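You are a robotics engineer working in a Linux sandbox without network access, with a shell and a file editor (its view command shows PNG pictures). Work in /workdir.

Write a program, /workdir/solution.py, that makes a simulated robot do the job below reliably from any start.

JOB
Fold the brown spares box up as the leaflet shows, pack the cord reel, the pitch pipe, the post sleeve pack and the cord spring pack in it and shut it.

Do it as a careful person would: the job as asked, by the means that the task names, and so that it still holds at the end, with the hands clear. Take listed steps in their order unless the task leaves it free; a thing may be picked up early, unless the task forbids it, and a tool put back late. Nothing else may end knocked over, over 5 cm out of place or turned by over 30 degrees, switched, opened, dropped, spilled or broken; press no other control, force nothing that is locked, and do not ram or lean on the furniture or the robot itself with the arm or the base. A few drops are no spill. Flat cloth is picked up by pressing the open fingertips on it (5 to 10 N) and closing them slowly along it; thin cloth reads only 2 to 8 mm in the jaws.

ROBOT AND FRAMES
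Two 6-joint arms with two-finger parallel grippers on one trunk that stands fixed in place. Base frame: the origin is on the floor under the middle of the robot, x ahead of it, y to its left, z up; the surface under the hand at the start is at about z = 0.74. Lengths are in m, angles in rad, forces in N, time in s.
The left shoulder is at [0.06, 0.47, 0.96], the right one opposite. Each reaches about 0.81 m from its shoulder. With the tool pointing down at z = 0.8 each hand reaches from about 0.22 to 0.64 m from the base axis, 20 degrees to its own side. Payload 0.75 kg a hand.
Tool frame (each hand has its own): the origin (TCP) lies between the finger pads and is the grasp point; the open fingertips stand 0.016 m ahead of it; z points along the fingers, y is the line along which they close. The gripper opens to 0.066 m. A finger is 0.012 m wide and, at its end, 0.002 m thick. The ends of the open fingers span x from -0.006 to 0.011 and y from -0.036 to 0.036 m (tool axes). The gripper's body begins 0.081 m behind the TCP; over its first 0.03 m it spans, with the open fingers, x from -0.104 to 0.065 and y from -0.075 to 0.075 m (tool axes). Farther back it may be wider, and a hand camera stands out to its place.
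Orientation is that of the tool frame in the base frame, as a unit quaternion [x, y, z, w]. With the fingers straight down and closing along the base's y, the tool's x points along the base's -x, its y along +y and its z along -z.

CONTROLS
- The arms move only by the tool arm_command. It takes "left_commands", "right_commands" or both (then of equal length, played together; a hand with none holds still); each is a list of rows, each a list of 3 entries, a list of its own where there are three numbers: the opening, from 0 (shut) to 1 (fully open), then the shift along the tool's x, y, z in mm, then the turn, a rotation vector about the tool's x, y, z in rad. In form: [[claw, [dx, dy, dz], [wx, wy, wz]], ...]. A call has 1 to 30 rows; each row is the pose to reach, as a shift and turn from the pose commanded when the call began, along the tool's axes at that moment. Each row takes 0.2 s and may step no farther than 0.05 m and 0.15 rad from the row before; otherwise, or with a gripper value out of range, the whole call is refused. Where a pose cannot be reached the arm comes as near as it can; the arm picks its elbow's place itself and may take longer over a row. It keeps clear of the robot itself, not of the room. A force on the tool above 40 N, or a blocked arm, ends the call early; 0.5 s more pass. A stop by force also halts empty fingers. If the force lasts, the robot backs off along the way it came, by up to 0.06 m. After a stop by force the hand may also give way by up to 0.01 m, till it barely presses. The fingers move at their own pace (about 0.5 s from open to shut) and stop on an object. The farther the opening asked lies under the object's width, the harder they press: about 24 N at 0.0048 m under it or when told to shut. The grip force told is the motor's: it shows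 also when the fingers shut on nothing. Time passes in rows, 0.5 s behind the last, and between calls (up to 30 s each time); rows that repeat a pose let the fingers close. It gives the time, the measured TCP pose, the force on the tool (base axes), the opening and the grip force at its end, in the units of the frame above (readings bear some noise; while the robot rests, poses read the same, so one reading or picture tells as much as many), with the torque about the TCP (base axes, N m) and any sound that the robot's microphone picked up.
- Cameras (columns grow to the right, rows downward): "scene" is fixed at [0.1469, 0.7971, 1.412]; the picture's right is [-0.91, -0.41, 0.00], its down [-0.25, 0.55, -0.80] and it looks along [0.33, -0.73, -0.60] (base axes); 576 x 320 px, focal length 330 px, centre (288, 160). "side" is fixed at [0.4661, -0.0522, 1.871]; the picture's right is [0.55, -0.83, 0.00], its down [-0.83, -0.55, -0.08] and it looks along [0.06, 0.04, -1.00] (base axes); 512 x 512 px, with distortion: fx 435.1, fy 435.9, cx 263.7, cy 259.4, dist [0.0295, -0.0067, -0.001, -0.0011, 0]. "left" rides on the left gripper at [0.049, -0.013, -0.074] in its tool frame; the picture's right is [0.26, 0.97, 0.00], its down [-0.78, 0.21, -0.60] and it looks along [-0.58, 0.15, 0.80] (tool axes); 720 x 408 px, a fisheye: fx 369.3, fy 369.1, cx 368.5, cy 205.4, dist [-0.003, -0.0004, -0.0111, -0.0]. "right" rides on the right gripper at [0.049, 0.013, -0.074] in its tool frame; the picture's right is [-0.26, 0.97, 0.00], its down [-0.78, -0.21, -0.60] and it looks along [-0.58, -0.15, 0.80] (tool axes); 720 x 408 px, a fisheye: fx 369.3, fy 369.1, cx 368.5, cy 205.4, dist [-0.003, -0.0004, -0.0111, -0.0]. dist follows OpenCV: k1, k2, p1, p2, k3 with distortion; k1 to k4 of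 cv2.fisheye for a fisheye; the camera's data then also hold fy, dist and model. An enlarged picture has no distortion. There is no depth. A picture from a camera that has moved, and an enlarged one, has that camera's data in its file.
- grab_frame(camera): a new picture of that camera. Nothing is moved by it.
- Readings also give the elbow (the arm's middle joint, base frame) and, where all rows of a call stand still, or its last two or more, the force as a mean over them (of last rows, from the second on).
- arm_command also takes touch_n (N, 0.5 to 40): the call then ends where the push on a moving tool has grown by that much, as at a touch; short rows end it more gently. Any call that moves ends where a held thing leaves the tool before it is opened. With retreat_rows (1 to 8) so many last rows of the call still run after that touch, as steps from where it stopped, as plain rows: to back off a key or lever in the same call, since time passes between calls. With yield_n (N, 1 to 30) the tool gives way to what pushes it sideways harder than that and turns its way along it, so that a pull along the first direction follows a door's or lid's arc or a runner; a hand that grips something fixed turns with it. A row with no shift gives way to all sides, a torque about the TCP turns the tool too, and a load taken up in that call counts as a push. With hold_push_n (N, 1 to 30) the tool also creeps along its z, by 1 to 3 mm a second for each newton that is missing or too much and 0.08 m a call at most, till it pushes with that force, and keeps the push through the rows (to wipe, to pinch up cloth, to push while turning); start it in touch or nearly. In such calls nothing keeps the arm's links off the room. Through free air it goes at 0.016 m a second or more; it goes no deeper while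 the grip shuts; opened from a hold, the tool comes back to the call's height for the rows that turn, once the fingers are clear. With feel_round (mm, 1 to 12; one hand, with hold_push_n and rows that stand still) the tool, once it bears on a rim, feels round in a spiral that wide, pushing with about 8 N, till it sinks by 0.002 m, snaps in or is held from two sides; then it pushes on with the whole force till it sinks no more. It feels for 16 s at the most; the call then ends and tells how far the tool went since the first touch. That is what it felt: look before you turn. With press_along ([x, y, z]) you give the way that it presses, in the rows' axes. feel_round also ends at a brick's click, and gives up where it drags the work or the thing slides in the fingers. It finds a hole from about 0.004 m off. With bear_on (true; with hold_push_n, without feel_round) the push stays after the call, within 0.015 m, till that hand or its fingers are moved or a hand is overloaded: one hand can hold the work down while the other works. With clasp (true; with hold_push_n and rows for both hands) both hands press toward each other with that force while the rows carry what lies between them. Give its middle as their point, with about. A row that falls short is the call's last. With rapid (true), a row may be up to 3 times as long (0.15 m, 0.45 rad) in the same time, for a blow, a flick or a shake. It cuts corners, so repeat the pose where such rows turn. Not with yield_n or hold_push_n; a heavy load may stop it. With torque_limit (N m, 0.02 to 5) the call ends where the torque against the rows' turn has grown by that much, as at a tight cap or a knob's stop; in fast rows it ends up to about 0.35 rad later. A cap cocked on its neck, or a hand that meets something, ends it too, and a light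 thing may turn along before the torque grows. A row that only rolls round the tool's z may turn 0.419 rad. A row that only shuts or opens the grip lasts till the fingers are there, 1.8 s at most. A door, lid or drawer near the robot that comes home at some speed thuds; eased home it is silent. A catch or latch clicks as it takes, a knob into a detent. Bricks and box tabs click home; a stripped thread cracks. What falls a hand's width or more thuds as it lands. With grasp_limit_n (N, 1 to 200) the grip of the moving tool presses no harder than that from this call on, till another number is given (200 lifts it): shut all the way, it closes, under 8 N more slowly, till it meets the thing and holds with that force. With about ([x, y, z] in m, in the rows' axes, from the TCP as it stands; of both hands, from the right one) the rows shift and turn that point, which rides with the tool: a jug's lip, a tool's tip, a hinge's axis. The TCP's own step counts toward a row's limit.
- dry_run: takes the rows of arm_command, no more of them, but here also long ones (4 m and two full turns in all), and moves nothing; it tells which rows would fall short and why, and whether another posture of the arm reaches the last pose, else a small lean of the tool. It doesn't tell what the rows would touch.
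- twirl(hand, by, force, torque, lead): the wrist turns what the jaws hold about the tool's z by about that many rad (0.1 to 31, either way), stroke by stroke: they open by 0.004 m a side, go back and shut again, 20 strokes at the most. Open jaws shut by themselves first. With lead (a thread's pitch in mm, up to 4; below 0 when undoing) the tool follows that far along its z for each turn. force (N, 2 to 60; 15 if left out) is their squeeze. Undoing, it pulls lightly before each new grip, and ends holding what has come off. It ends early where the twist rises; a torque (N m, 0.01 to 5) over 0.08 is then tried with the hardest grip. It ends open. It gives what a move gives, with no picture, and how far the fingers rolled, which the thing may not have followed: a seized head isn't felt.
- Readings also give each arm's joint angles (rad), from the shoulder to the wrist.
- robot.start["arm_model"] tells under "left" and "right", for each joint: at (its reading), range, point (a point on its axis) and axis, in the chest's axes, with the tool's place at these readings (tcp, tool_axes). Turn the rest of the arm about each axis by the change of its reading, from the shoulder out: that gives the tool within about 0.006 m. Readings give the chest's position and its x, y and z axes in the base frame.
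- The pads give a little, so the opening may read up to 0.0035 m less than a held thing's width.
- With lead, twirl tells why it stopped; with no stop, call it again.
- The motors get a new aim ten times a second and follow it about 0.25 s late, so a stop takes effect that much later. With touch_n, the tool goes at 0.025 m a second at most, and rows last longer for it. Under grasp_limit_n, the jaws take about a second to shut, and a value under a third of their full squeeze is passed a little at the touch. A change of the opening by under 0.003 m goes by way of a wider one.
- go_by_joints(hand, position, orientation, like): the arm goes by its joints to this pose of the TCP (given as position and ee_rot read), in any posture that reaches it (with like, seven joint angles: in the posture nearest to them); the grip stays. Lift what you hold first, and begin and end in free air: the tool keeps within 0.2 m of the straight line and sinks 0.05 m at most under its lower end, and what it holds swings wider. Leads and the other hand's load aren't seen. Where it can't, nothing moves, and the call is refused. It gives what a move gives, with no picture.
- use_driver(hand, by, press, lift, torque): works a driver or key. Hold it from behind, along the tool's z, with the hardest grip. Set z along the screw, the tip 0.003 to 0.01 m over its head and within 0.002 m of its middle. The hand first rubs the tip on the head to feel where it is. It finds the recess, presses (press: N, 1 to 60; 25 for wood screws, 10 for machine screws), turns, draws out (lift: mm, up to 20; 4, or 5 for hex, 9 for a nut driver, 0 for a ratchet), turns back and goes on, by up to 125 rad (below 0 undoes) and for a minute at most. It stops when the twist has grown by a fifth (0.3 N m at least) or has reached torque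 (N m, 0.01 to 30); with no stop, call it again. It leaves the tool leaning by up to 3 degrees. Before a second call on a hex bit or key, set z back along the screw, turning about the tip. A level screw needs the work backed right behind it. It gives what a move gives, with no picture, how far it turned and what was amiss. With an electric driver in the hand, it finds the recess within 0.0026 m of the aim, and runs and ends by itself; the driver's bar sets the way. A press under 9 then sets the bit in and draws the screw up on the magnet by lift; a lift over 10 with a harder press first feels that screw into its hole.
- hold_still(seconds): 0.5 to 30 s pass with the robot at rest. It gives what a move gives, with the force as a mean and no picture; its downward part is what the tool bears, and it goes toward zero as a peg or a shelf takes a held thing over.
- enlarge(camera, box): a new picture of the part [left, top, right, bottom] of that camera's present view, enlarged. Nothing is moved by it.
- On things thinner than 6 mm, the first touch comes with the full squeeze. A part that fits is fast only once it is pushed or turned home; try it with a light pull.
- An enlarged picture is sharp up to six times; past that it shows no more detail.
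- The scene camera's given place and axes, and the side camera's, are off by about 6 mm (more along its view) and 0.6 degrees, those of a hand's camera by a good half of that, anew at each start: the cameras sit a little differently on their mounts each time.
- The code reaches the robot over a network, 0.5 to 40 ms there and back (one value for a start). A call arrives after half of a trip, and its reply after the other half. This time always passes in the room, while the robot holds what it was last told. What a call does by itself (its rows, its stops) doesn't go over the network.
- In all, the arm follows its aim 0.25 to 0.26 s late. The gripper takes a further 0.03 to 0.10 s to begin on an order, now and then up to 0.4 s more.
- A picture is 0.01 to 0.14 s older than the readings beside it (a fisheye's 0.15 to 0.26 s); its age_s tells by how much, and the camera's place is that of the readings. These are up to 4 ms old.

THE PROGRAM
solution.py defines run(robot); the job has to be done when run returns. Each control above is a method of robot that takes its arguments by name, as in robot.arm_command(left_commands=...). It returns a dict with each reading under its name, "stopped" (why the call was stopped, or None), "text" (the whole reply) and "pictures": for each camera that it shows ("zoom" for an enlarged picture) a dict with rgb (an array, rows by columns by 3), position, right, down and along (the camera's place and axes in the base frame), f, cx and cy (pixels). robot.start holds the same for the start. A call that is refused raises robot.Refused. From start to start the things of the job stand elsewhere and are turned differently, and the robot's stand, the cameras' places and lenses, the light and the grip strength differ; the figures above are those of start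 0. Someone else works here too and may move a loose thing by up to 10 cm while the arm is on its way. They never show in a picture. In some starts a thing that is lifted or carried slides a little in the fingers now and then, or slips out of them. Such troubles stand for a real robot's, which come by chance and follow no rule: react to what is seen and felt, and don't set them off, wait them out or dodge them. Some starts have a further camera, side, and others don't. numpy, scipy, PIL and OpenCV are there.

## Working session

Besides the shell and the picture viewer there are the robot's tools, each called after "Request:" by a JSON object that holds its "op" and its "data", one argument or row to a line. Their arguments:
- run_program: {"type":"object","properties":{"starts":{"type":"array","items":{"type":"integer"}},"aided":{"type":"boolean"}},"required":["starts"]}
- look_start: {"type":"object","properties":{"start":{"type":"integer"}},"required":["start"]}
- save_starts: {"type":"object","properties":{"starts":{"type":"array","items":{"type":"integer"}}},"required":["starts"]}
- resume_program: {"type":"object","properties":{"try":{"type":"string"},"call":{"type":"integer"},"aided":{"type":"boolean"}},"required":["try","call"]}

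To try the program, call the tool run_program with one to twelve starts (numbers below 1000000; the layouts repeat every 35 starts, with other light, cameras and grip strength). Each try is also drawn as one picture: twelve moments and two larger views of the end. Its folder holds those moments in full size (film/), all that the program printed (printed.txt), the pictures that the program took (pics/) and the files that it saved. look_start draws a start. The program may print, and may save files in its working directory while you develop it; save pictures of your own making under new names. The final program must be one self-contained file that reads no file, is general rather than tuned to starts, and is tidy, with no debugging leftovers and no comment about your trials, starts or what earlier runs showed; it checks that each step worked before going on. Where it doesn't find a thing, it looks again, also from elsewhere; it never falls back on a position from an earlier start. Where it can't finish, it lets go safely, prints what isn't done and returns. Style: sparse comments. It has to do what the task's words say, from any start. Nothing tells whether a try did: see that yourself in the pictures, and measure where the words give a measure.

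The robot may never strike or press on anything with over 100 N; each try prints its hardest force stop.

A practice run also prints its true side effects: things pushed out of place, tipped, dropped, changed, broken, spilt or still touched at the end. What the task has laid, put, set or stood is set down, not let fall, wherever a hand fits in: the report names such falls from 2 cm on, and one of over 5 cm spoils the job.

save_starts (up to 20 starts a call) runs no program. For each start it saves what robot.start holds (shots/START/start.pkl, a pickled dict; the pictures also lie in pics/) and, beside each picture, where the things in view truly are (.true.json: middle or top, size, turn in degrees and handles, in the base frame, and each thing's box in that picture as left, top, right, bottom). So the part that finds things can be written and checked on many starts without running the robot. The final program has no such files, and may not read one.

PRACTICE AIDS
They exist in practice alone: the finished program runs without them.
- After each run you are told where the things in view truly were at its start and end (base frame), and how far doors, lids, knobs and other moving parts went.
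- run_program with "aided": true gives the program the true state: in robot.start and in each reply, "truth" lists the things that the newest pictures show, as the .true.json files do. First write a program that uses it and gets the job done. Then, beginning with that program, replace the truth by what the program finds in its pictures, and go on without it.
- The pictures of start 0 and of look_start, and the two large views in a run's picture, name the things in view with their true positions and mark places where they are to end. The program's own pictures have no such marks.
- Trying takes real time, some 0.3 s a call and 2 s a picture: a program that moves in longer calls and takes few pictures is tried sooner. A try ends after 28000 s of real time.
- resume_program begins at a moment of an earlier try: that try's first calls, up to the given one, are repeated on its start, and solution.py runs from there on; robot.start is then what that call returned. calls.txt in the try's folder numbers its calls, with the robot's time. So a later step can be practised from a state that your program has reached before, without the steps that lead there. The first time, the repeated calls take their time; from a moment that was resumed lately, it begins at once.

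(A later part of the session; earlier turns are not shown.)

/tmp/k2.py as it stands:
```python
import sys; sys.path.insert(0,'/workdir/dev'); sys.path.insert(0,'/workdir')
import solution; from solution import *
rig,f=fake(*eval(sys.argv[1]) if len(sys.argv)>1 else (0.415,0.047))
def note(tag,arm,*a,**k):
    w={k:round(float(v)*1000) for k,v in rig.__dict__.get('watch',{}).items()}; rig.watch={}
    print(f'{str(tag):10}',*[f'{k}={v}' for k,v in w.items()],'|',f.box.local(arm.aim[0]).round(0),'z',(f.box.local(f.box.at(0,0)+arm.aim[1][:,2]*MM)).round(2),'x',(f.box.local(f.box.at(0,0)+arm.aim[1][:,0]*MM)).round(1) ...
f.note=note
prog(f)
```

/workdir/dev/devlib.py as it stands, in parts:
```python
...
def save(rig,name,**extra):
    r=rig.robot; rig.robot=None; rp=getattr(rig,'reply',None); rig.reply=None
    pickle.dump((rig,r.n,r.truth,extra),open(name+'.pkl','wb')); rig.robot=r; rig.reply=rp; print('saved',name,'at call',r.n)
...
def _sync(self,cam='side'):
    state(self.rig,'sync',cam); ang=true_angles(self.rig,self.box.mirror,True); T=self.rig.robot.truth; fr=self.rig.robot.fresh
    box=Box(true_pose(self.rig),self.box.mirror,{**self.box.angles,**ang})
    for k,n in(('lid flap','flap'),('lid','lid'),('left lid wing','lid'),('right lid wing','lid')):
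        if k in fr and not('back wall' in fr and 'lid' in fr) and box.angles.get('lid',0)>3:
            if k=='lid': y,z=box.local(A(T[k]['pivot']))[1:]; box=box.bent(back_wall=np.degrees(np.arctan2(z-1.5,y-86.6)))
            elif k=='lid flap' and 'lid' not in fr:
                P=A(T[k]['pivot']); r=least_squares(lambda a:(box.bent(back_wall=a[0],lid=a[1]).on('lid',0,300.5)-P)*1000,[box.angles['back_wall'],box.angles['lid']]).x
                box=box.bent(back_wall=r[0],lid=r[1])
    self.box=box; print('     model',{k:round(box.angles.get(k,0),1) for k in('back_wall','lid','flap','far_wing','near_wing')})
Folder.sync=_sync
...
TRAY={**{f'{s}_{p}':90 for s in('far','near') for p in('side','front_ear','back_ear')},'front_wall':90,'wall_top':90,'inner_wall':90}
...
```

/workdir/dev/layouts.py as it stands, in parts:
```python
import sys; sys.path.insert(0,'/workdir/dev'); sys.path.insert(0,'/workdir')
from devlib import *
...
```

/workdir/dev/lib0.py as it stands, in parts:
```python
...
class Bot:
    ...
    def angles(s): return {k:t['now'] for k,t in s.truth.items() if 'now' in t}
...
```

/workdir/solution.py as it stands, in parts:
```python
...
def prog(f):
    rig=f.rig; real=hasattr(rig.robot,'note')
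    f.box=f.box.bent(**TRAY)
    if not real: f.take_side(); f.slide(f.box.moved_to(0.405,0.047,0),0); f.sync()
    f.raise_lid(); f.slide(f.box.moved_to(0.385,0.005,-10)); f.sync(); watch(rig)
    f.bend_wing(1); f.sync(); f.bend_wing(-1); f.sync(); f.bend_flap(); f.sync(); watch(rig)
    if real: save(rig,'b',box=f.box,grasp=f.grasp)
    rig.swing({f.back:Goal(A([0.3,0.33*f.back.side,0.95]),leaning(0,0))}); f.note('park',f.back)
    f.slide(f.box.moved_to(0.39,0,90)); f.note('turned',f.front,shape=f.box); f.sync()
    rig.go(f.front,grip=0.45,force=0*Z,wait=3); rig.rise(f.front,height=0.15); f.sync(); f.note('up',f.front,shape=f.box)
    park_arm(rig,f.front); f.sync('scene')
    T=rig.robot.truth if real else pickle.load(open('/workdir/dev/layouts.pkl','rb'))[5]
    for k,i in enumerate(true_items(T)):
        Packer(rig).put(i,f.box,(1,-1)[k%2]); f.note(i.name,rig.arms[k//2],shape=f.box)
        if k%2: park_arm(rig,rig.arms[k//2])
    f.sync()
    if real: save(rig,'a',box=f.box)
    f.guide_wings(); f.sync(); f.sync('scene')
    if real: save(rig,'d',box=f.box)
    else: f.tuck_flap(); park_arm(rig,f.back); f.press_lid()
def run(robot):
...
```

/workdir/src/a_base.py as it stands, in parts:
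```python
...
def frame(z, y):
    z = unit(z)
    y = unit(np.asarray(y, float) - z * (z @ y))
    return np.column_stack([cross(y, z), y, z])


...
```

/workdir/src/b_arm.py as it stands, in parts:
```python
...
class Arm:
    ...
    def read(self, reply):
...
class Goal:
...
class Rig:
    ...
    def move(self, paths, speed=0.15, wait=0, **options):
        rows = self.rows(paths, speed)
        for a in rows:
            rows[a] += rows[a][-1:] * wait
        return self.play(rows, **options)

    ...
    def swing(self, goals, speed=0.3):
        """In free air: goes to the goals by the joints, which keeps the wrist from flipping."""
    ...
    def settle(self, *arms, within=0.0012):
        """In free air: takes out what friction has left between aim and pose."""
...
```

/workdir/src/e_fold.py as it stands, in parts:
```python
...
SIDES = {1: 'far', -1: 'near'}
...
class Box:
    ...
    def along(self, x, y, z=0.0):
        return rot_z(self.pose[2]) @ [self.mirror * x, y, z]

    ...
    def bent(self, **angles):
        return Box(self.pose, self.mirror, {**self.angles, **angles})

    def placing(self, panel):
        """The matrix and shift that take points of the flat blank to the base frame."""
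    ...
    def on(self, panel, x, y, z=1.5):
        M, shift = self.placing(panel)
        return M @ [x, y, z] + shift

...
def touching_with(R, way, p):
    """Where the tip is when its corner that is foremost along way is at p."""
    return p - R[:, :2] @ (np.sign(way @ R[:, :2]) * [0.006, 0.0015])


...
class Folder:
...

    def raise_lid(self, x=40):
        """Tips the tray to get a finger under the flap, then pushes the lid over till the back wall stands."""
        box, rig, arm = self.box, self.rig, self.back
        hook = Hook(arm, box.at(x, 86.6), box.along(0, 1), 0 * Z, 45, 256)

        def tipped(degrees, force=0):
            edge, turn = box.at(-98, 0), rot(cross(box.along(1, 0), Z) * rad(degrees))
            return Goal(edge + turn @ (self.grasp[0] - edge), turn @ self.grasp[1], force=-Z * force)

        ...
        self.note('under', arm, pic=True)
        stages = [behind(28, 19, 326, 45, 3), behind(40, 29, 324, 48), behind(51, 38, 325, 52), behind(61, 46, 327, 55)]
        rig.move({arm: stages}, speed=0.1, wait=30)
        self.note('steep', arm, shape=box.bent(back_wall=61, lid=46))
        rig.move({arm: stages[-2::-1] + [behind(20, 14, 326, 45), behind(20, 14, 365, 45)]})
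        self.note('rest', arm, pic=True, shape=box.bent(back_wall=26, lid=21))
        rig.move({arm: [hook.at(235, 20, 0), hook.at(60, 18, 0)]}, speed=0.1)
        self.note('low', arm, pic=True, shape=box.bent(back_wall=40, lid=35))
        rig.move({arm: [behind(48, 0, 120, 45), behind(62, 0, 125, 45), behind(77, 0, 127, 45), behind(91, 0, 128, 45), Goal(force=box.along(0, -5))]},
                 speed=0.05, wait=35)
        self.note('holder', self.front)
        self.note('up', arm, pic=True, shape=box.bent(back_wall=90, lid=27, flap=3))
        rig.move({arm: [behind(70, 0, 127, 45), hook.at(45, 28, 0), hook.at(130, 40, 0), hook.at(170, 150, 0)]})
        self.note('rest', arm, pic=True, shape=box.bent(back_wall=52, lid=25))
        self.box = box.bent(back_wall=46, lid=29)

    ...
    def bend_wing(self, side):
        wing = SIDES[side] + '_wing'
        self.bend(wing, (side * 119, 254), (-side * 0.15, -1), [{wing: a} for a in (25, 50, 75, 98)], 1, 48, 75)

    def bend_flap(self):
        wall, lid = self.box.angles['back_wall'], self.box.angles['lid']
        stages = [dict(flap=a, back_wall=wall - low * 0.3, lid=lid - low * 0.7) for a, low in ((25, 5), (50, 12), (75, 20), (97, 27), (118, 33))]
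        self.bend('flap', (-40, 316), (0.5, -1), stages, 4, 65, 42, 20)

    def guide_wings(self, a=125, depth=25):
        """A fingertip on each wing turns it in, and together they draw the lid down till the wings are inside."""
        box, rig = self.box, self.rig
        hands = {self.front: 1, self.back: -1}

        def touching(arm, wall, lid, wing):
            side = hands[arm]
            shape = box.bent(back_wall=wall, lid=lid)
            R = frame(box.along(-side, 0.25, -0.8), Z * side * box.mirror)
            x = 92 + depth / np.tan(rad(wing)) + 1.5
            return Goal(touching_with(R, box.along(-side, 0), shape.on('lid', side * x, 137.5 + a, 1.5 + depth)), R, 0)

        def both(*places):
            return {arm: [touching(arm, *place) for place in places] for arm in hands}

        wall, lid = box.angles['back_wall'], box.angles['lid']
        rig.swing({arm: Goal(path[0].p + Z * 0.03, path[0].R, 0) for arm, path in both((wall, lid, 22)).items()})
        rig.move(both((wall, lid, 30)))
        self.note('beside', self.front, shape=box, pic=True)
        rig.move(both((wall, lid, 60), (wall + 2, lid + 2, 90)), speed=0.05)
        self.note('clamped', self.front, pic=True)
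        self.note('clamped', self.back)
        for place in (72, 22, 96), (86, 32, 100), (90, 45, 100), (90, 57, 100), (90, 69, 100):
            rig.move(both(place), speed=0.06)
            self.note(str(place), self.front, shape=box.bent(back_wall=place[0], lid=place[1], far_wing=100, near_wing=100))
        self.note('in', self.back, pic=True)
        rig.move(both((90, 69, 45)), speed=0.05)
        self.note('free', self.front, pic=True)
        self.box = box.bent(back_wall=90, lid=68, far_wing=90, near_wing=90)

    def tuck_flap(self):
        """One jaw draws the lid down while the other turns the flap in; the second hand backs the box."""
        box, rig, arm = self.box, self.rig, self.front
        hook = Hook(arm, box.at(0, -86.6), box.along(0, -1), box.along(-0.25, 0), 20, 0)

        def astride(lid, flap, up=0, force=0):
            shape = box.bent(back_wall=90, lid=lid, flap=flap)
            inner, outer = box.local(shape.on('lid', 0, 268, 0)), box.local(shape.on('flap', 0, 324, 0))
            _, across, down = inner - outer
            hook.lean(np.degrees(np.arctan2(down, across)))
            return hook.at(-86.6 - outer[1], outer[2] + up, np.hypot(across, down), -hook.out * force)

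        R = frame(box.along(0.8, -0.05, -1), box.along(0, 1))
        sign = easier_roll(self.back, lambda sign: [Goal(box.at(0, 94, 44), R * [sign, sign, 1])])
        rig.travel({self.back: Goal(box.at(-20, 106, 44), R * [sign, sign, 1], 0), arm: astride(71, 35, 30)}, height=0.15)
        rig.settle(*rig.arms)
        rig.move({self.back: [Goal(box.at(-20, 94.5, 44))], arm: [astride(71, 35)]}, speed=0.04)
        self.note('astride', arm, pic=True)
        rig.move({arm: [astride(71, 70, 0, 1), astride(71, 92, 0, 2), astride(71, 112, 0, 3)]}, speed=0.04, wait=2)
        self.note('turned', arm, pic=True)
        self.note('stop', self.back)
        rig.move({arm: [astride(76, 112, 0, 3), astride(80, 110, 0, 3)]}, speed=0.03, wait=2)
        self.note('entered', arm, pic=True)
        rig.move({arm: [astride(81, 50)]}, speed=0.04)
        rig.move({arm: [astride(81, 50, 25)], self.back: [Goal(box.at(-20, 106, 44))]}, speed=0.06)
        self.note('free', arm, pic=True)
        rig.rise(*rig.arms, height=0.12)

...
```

View /workdir/v/m.png

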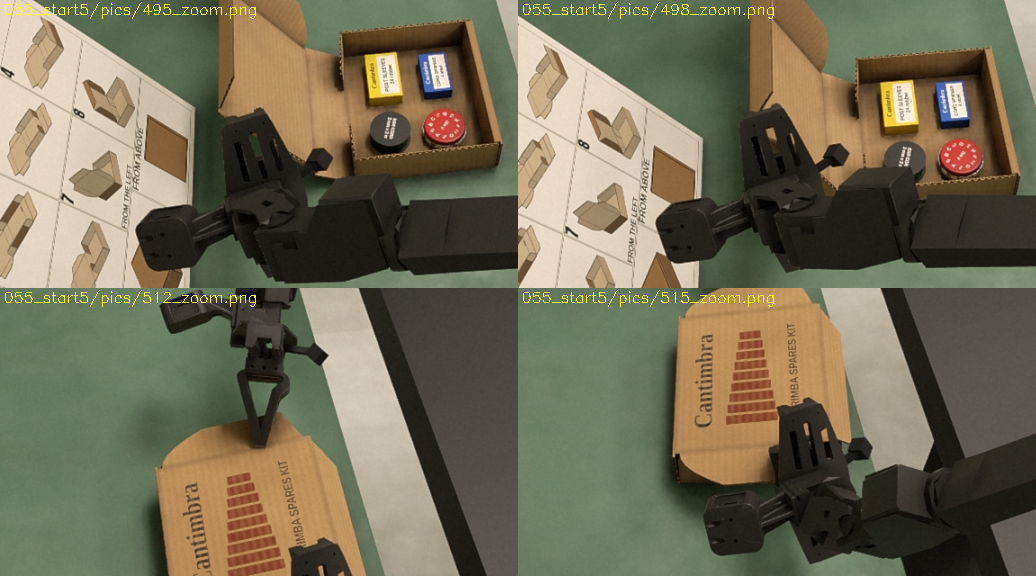

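```bash
cd /workdir
python3 - <<'E'
import sys; sys.path.insert(0,'/workdir/dev')
from devlib import *
b=Box([0,0,0]).bent(**TRAY)
o=PANELS['far_wing'][3]; P=np.vstack([np.linspace(p,q,40) for p,q in zip(o[:-1],o[1:])])
def edge(bw,lid,w=92):
    s=b.bent(back_wall=bw,lid=lid,far_wing=w); M,t=s.placing('far_wing')
    return (np.c_[P,np.full(len(P),1.5)]@M.T+t-[0,0,TABLE])*1000
for bw in range(45,92,5):
    out=None
    for lid in np.arange(0,91,0.5):
        E=edge(bw,lid); m=(abs(E[:,1]-83.3)<1.5)&(E[:,2]<50.3)
        if m.any():
            i=np.flatnonzero(m)[E[m,2].argmin()]; t=E[i+1]-E[i-1]; out=(lid,180-bw-lid,(P[i]-[92,137.5]).round(0),round(np.degrees(np.arctan2(-t[2],-t[1])))); break
    s48=next(l for l in np.arange(0,91,0.5) if ((lambda E:(E[:,1]<83.3)&(E[:,2]<52.3)&(E[:,0]>93.5))(edge(bw,l,60))).any() or l==90)
    print(bw,'ear contact lid,psi,(d,a),slope',out,'| wing60 lands at psi',180-bw-s48)
E
```

```text
45 ear contact lid,psi,(d,a),slope (np.float64(71.5), np.float64(63.5), array([28., 28.]), -34) | wing60 lands at psi 59.0
50 ear contact lid,psi,(d,a),slope (np.float64(68.0), np.float64(62.0), array([26., 25.]), -32) | wing60 lands at psi 58.0
55 ear contact lid,psi,(d,a),slope (np.float64(64.5), np.float64(60.5), array([24., 21.]), -19) | wing60 lands at psi 57.5
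60 ear contact lid,psi,(d,a),slope (np.float64(61.5), np.float64(58.5), array([21., 18.]), -17) | wing60 lands at psi 57.0
65 ear contact lid,psi,(d,a),slope (np.float64(58.5), np.float64(56.5), array([18., 15.]), -15) | wing60 lands at psi 55.5
70 ear contact lid,psi,(d,a),slope (np.float64(56.5), np.float64(53.5), array([17., 14.]), 2) | wing60 lands at psi 54.5
75 ear contact lid,psi,(d,a),slope (np.float64(56.5), np.float64(48.5), array([14., 11.]), 7) | wing60 lands at psi 51.5
80 ear contact lid,psi,(d,a),slope (np.float64(57.5), np.float64(42.5), array([10.,  9.]), 13) | wing60 lands at psi 48.5
85 ear contact lid,psi,(d,a),slope (np.float64(68.5), np.float64(26.5), array([6., 7.]), 55) | wing60 lands at psi 47.0
90 ear contact lid,psi,(d,a),slope None | wing60 lands at psi 46.5
```

```bash
cd /workdir && python3 - <<'E'
s=open('src/e_fold.py').read()
a=s.index("    def guide_wings")
b=s.index("    def tuck_flap")
s=s[:a]+'''    def guide_wings(self):
        """A fingertip on each wing turns it in, and together they draw the lid down till the wings are inside."""
        box, rig = self.box, self.rig
        hands = {self.front: 1, self.back: -1}

        def touching(arm, wall, lid, angle, clear=0):
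            side = hands[arm]
            wing = SIDES[side] + '_wing'
            R = frame(box.along(-side, 0.25, -0.8), Z * side * box.mirror)
            p = box.bent(back_wall=wall, lid=lid, **{wing: angle}).on(wing, side * 123, 259, 0) + box.along(side * clear, 0) * MM
            return Goal(touching_with(R, box.along(-side, 0), p), R, 0)

        def both(*places):
            return {arm: [touching(arm, *place) for place in places] for arm in hands}

        wall, lid, wing = box.angles['back_wall'], box.angles['lid'], box.angles['far_wing']
        rig.swing({arm: Goal(path[0].p + Z * 0.03, path[0].R, 0) for arm, path in both((wall, lid, wing, 30)).items()})
        rig.move(both((wall, lid, wing, 10)))
        rig.settle(*rig.arms, within=0.002)
        self.note('beside', self.front, shape=box)
        rig.move(both((wall + 2, lid + 1, wing + 2), (wall + 16, lid + 6, wing + 12)), speed=0.04)
        self.note('clamped', self.front, pic=True)
        self.note('clamped', self.back)
        for place in (70, 34, 86), (80, 36, 100), (90, 40, 102), (91, 50, 102), (91, 60, 102), (90, 70, 102):
            rig.move(both(place), speed=0.05)
            self.note(str(place), self.front, shape=box.bent(back_wall=place[0], lid=place[1], far_wing=100, near_wing=100))
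        self.note('in', self.back, pic=True)
        rig.move(both((90, 70, 90, 6), (90, 64, 90, 30)), speed=0.04)
        self.note('free', self.front, pic=True)
        self.box = box.bent(back_wall=90, lid=69, far_wing=90, near_wing=90)

'''+s[b:]
s=s.replace("(side * 119, 254), (-side * 0.15, -1), [{wing: a} for a in (25, 50, 75, 98)], 1, 48, 75)","(side * 121, 256), (-side * 0.22, -1), [{wing: a} for a in (25, 50, 75, 95, 112)], 3, 61, 70)")
s=s.replace("def raise_lid(self, x=40):","def raise_lid(self, x=58):").replace("Goal(force=box.along(0, -5))]},","Goal(force=box.along(0, -8))]},")
s=s.replace("((25, 5), (50, 12), (75, 20), (97, 27), (118, 33))]","((25, 4), (50, 10), (75, 17), (97, 23), (118, 29))]").replace("back_wall=wall - low * 0.3, lid=lid - low * 0.7","back_wall=wall - low * 0.1, lid=lid - low * 0.9")
open('src/e_fold.py','w').write(s)
s=open('solution.py').read()
s=s.replace("""    if real: save(rig,'d',box=f.box)
    else: f.tuck_flap()""","""    if real: save(rig,'d',box=f.box)
    if not real: f.tuck_flap()""")
open('solution.py','w').write(s)
E
python3 /tmp/k2.py "(0.432,0.067,6)" 2>&1 | cut -c1-230 | grep -v '^grip\|^down' | head -44
```

```text
side taken hands=9000 plat=135 -foot=-546 body z=80 elbow=120 q4=83 | [ 98. -36.  29.] z [-0.    0.45 -0.89] x [ 0.  -0.9 -0.4] q [-0.5  0.9  1.2 -0.5  0.8  1.2] 
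tipped     hands=9000 plat=135 -foot=-544 body z=39 elbow=120 q4=54 | [ 83. -36.  82.] z [ 0.25  0.45 -0.86] x [ 0.1 -0.9 -0.4] q [-0.7  0.6  1.5 -0.4  0.5  1.3] 
under      hands=9000 plat=217 -foot=-534 body z=37 elbow=120 q4=59 | [ 58. 307. 102.] z [-0.   -0.71 -0.71] x [-1.  0.  0.] q [ 0.1  0.5  1.8  1.   1.  -0.5] 
steep      hands=69 plat=230 -foot=-530 body z=80 elbow=133 q4=90 | [ 58.  60. 229.] z [-0.   -0.82 -0.57] x [-1.  0.  0.] q [0.6 0.5 1.3 1.  0.9 0.1] left:far_side 7 right:flap 40
rest       hands=89 plat=231 -foot=-530 body z=80 elbow=139 q4=92 | [ 58. 326. 142.] z [-0.   -0.71 -0.71] x [-1.  0.  0.] q [ 0.1  0.4  1.8  0.9  1.1 -0.4] left:far_side 7 right:flap 70
low        hands=9000 plat=221 -foot=-535 body z=35 elbow=160 q4=73 | [ 58. 147.  19.] z [-0.   -0.71 -0.71] x [-1.  0.  0.] q [ 0.5  0.8  1.6  1.2  0.7 -0.4] left:far_side 7 right:lid 8
holder     hands=93 plat=221 -foot=-534 body z=36 elbow=145 q4=71 | [ 98. -36.  29.] z [ 0.    0.45 -0.89] x [-0.  -0.9 -0.4] q [-0.6  0.9  1.2 -0.5  0.9  1.3] 
up         | [58. 90. 43.] z [-0.   -0.71 -0.71] x [-1.  0.  0.] q [ 0.6  0.8  1.5  1.1  0.7 -0.2] left:far_side 7 right:lid 32
rest       hands=9000 plat=221 -foot=-530 body z=45 elbow=149 q4=72 | [ 58. 257. 151.] z [-0.   -0.71 -0.71] x [-1.  0.  0.] q [ 0.3  0.4  1.8  1.   1.  -0.3] left:far_side 7 right:flap 113
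  watch  {'hands': 9000, 'plat': 222, '-foot': -530, 'body z': 80, 'elbow': 91, 'q4': 89}
before     hands=9000 plat=222 -foot=-525 body z=80 elbow=100 q4=107 | [121. 153. 153.] z [-0.21 -0.25 -0.94] x [-1.   0.1  0.2] q [0.5 0.6 1.2 0.3 1.4 0.6] left:far_side 7 right:flap 15
pinched    hands=9000 plat=222 -foot=-525 body z=80 elbow=118 q4=136 | [121. 153. 153.] z [-0.21 -0.25 -0.94] x [-1.   0.1  0.2] q [0.5 0.6 1.2 0.3 1.4 0.6] 
bent       hands=69 plat=222 -foot=-525 body z=80 elbow=102 q4=121 | [ 81. 127. 160.] z [ 0.08 -0.06 -0.99] x [ 0.4  0.9 -0. ] q [ 0.7  0.5  1.3 -0.   1.2 -1. ] left:far_side 7 right:flap 8
free       hands=69 plat=222 -foot=-525 body z=80 elbow=82 q4=125 | [113. 133. 229.] z [-0.1  -0.07 -0.99] x [-0.5  0.9 -0. ] q [ 0.6  0.7  0.8  0.1  1.7 -0.3] left:far_side 7 right:flap 50
before     hands=9000 plat=69 -foot=-525 body z=80 elbow=93 q4=72 | [-121.  153.  153.] z [ 0.21 -0.25 -0.94] x [1.  0.1 0.2] q [ 1.2  0.   2.1 -0.2  0.7 -1.6] left:far_side 7 right:flap 15
pinched    hands=9000 plat=79 -foot=-525 body z=80 elbow=210 q4=72 | [-121.  153.  153.] z [ 0.21 -0.25 -0.94] x [1.  0.1 0.2] q [ 1.2  0.   2.1 -0.2  0.7 -1.6] 
bent       hands=9000 plat=80 -foot=-525 body z=80 elbow=165 q4=75 | [-81. 127. 160.] z [-0.08 -0.06 -0.99] x [-0.4  0.9 -0. ] q [ 1.   0.3  1.7  0.1  1.2 -0.1] left:far_side 7 right:flap 8
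free       hands=9000 plat=87 -foot=-525 body z=80 elbow=166 q4=104 | [-113.  133.  229.] z [ 0.1  -0.07 -0.99] x [ 0.5  0.9 -0. ] q [ 1.1  0.1  1.7 -0.1  1.3 -0.7] left:far_side 7 right:flap 50
before     hands=9000 plat=138 -foot=-525 body z=80 elbow=168 q4=81 | [-40. 168. 211.] z [ 0.45 -0.23 -0.86] x [-0.9 -0.1 -0.4] q [ 1.1 -0.   2.  -0.5  0.8  1.6] left:far_side 7 right:flap 36
pinched    hands=9000 plat=163 -foot=-525 body z=80 elbow=203 q4=81 | [-40. 168. 211.] z [ 0.45 -0.23 -0.86] x [-0.9 -0.1 -0.4] q [ 1.1 -0.   2.  -0.5  0.8  1.6] 
bent       hands=91 plat=66 -foot=-525 body z=80 elbow=140 q4=95 | [-40. 222. 158.] z [ 0.45  0.86 -0.25] x [-0.9  0.4 -0.1] q [ 1.2  0.8  1.4 -0.8  2.1  1.1] left:far_side 7 right:flap 3
free       hands=95 plat=75 -foot=-525 body z=80 elbow=117 q4=153 | [-59. 123. 230.] z [ 0.45  0.45 -0.77] x [-0.9  0.2 -0.4] q [ 1.2  0.6  1.2 -0.6  1.8  1.2] left:far_side 7 right:flap 45
  watch  {}
park       hands=9000 plat=163 -foot=-525 body z=80 elbow=129 q4=123 | [-26. 345. 210.] z [-0.  0. -1.] x [-1.   0.2  0. ] q [ 0.5 -0.2  2.1  0.   1.2  0.5] 
turned     hands=9000 plat=66 -foot=-517 body z=80 elbow=105 q4=32 | [ 98. -36.  29.] z [-0.    0.45 -0.89] x [-0.  -0.9 -0.4] q [-1.1  0.6  1.8  0.7  0.7 -1.6] left:far_side 7 right:near_wing 259
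up         hands=9000 plat=66 -foot=-345 body z=80 elbow=171 q4=66 | [ 98. -36. 150.] z [-0.    0.45 -0.89] x [-0.  -0.9 -0.4] q [-1.1  0.3  1.7  0.5  0.9 -1.4] left:wall_top 126 right:near_wing 259
cord reel  hands=9000 plat=91 -foot=-442 body z=94 elbow=88 q4=51 | [ 43.  34. 120.] z [ 0. -0. -1.] x [0. 1. 0.] q [-0.9  0.8  0.9 -0.   1.4  2.3] left:flap 36 right:near_wing 259
pitch pipe hands=9000 plat=72 -foot=-572 body z=94 elbow=93 q4=95 | [ 43. -34. 120.] z [ 0. -0. -1.] x [-0.  1.  0.] q [-1.   0.7  1.2  0.   1.3  2.2] left:flap 104 right:near_wing 259
post sleeve pack hands=9000 plat=60 -foot=-451 body z=94 elbow=88 q4=52 | [-43.  34. 120.] z [ 0. -0. -1.] x [ 1. -0.  0.] q [ 0.9  0.8  0.9 -0.   1.4  2.4] left:far_wing 217 right:flap 24
cord spring pack hands=9000 plat=102 -foot=-421 body z=94 elbow=100 q4=64 | [-43. -34. 120.] z [ 0. -0. -1.] x [ 1. -0.  0.] q [ 1.   0.7  1.2 -0.   1.3  2.5] left:far_wing 217 right:flap 91
beside     hands=9000 plat=152 -foot=-510 body z=161 elbow=116 q4=76 | [121. 134. 161.] z [-0.77  0.19 -0.61] x [-0.2 -1.   0. ] q [-0.4  0.5  1.6 -1.1  0.8  0.1] left:far_wing 32 right:near_wing 32
clamped    hands=9000 plat=224 -foot=-506 body z=162 elbow=158 q4=65 | [105.  72. 162.] z [-0.77  0.19 -0.61] x [-0.2 -1.   0. ] q [-0.5  0.4  1.8 -1.3  0.7  0.2] 
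clamped    | [-105.   72.  162.] z [ 0.77  0.19 -0.61] x [ 0.2 -1.   0. ] q [ 0.5  0.4  1.8  1.3  0.7 -0.2] 
(70, 34, 86) hands=9000 plat=203 -foot=-442 body z=159 elbow=183 q4=61 | [ 98.  50. 159.] z [-0.77  0.19 -0.61] x [-0.2 -1.   0. ] q [-0.5  0.4  1.9 -1.3  0.6  0.3] left:far_wing 31 right:near_wing 31
(80, 36, 100) hands=9000 plat=170 -foot=-422 body z=146 elbow=190 q4=55 | [ 90.  20. 146.] z [-0.77  0.19 -0.61] x [-0.2 -1.   0. ] q [-0.6  0.3  2.  -1.5  0.6  0.4] left:far_wing 21 right:near_wing 21
(90, 40, 102) hands=9000 plat=134 -foot=-399 body z=125 elbow=200 q4=52 | [ 89.  -9. 125.] z [-0.77  0.19 -0.61] x [-0.2 -1.   0. ] q [-0.7  0.3  2.1 -1.7  0.5  0.6] left:far_wing 19 right:near_wing 19
(91, 50, 102) hands=9000 plat=114 -foot=-383 body z=104 elbow=210 q4=52 | [ 89. -22. 104.] z [-0.77  0.19 -0.61] x [-0.2 -1.   0. ] q [-0.7  0.4  2.1 -1.9  0.5  0.8] left:far_wing 17 right:near_wing 17
(91, 60, 102) hands=9000 plat=100 -foot=-382 body z=84 elbow=214 q4=53 | [ 89. -30.  83.] z [-0.77  0.19 -0.61] x [-0.2 -1.   0. ] q [-0.7  0.4  2.2 -2.   0.5  0.9] left:far_wing 15 right:near_wing 15
(90, 70, 102) hands=9000 plat=92 -foot=-388 body z=64 elbow=216 q4=55 | [ 89. -32.  64.] z [-0.77  0.19 -0.61] x [-0.2 -1.   0. ] q [-0.7  0.5  2.2 -2.1  0.6  1. ] left:far_wing 14 right:lid 14
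in         | [-89. -32.  64.] z [ 0.77  0.19 -0.61] x [ 0.2 -1.   0. ] q [ 0.7  0.5  2.2  2.1  0.6 -1. ] 
free       hands=9000 plat=92 -foot=-388 body z=64 elbow=217 q4=58 | [126. -31.  77.] z [-0.77  0.19 -0.61] x [-0.2 -1.   0. ] q [-0.6  0.4  2.2 -2.   0.6  1. ] 
astride    hands=34 plat=98 -foot=-528 body z=73 elbow=102 q4=55 | [  0. -63. 100.] z [-0.24 -0.07 -0.97] x [ 1.  -0.  -0.2] q [-1.   0.6  1.3 -0.2  1.   0.7] 
turned     hands=63 plat=71 -foot=-517 body z=73 elbow=135 q4=64 | [ -0. -52.  91.] z [-0.24  0.4  -0.88] x [ 1.   0.1 -0.2] q [-1.1  0.6  1.6  0.5  0.6  0.2] 
stop       | [-20.  95.  44.] z [ 0.62 -0.04 -0.78] x [-0.8  0.  -0.6] q [ 0.6  0.9  1.2  0.8  0.8 -1.4] 
```

```bash
cd /workdir && ls && cat solution.py && wc -l src/*.py dev/*.py
```

```text
dev
lg.sh
log.sh
montage.py
pics
runs
shots
solution.py
src
start0
tab.py
v
import sys; sys.path.insert(0,'/workdir/dev')
from devlib import *
def prog(f):
    rig=f.rig; real=hasattr(rig.robot,'note')
    f.box=f.box.bent(**TRAY)
    if not real: f.take_side(); f.slide(f.box.moved_to(0.405,0.047,0),0); f.sync()
    f.raise_lid(); f.slide(f.box.moved_to(0.385,0.005,-10)); f.sync(); watch(rig)
    f.bend_wing(1); f.sync(); f.bend_wing(-1); f.sync(); f.bend_flap(); f.sync(); watch(rig)
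    if real: save(rig,'b',box=f.box,grasp=f.grasp)
    rig.swing({f.back:Goal(A([0.3,0.33*f.back.side,0.95]),leaning(0,0))}); f.note('park',f.back)
    f.slide(f.box.moved_to(0.39,0,90)); f.note('turned',f.front,shape=f.box); f.sync()
    rig.go(f.front,grip=0.45,force=0*Z,wait=3); rig.rise(f.front,height=0.15); f.sync(); f.note('up',f.front,shape=f.box)
    park_arm(rig,f.front); f.sync('scene')
    T=rig.robot.truth if real else pickle.load(open('/workdir/dev/layouts.pkl','rb'))[5]
    for k,i in enumerate(true_items(T)):
        Packer(rig).put(i,f.box,(1,-1)[k%2]); f.note(i.name,rig.arms[k//2],shape=f.box)
        if k%2: park_arm(rig,rig.arms[k//2])
    f.sync()
    if real: save(rig,'a',box=f.box)
    f.guide_wings(); f.sync(); f.sync('scene')
    if real: save(rig,'d',box=f.box)
    if not real: f.tuck_flap(); park_arm(rig,f.back); f.press_lid()
def run(robot):
    quiet(); rig,ex_=restore(robot,'/workdir/runs/054_start5/c.pkl')
    f=Folder(rig,ex_['box']); f.grasp=ex_['grasp']
    prog(f)
   62 src/a_base.py
  277 src/b_arm.py
  149 src/c_view.py
  465 src/e_fold.py
   36 src/f_pack.py
   33 dev/calfit.py
   24 dev/cam.py
  171 dev/devlib.py
   48 dev/fit0.py
   30 dev/kin.py
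   21 dev/layouts.py
   70 dev/lib0.py
 1386 total
```

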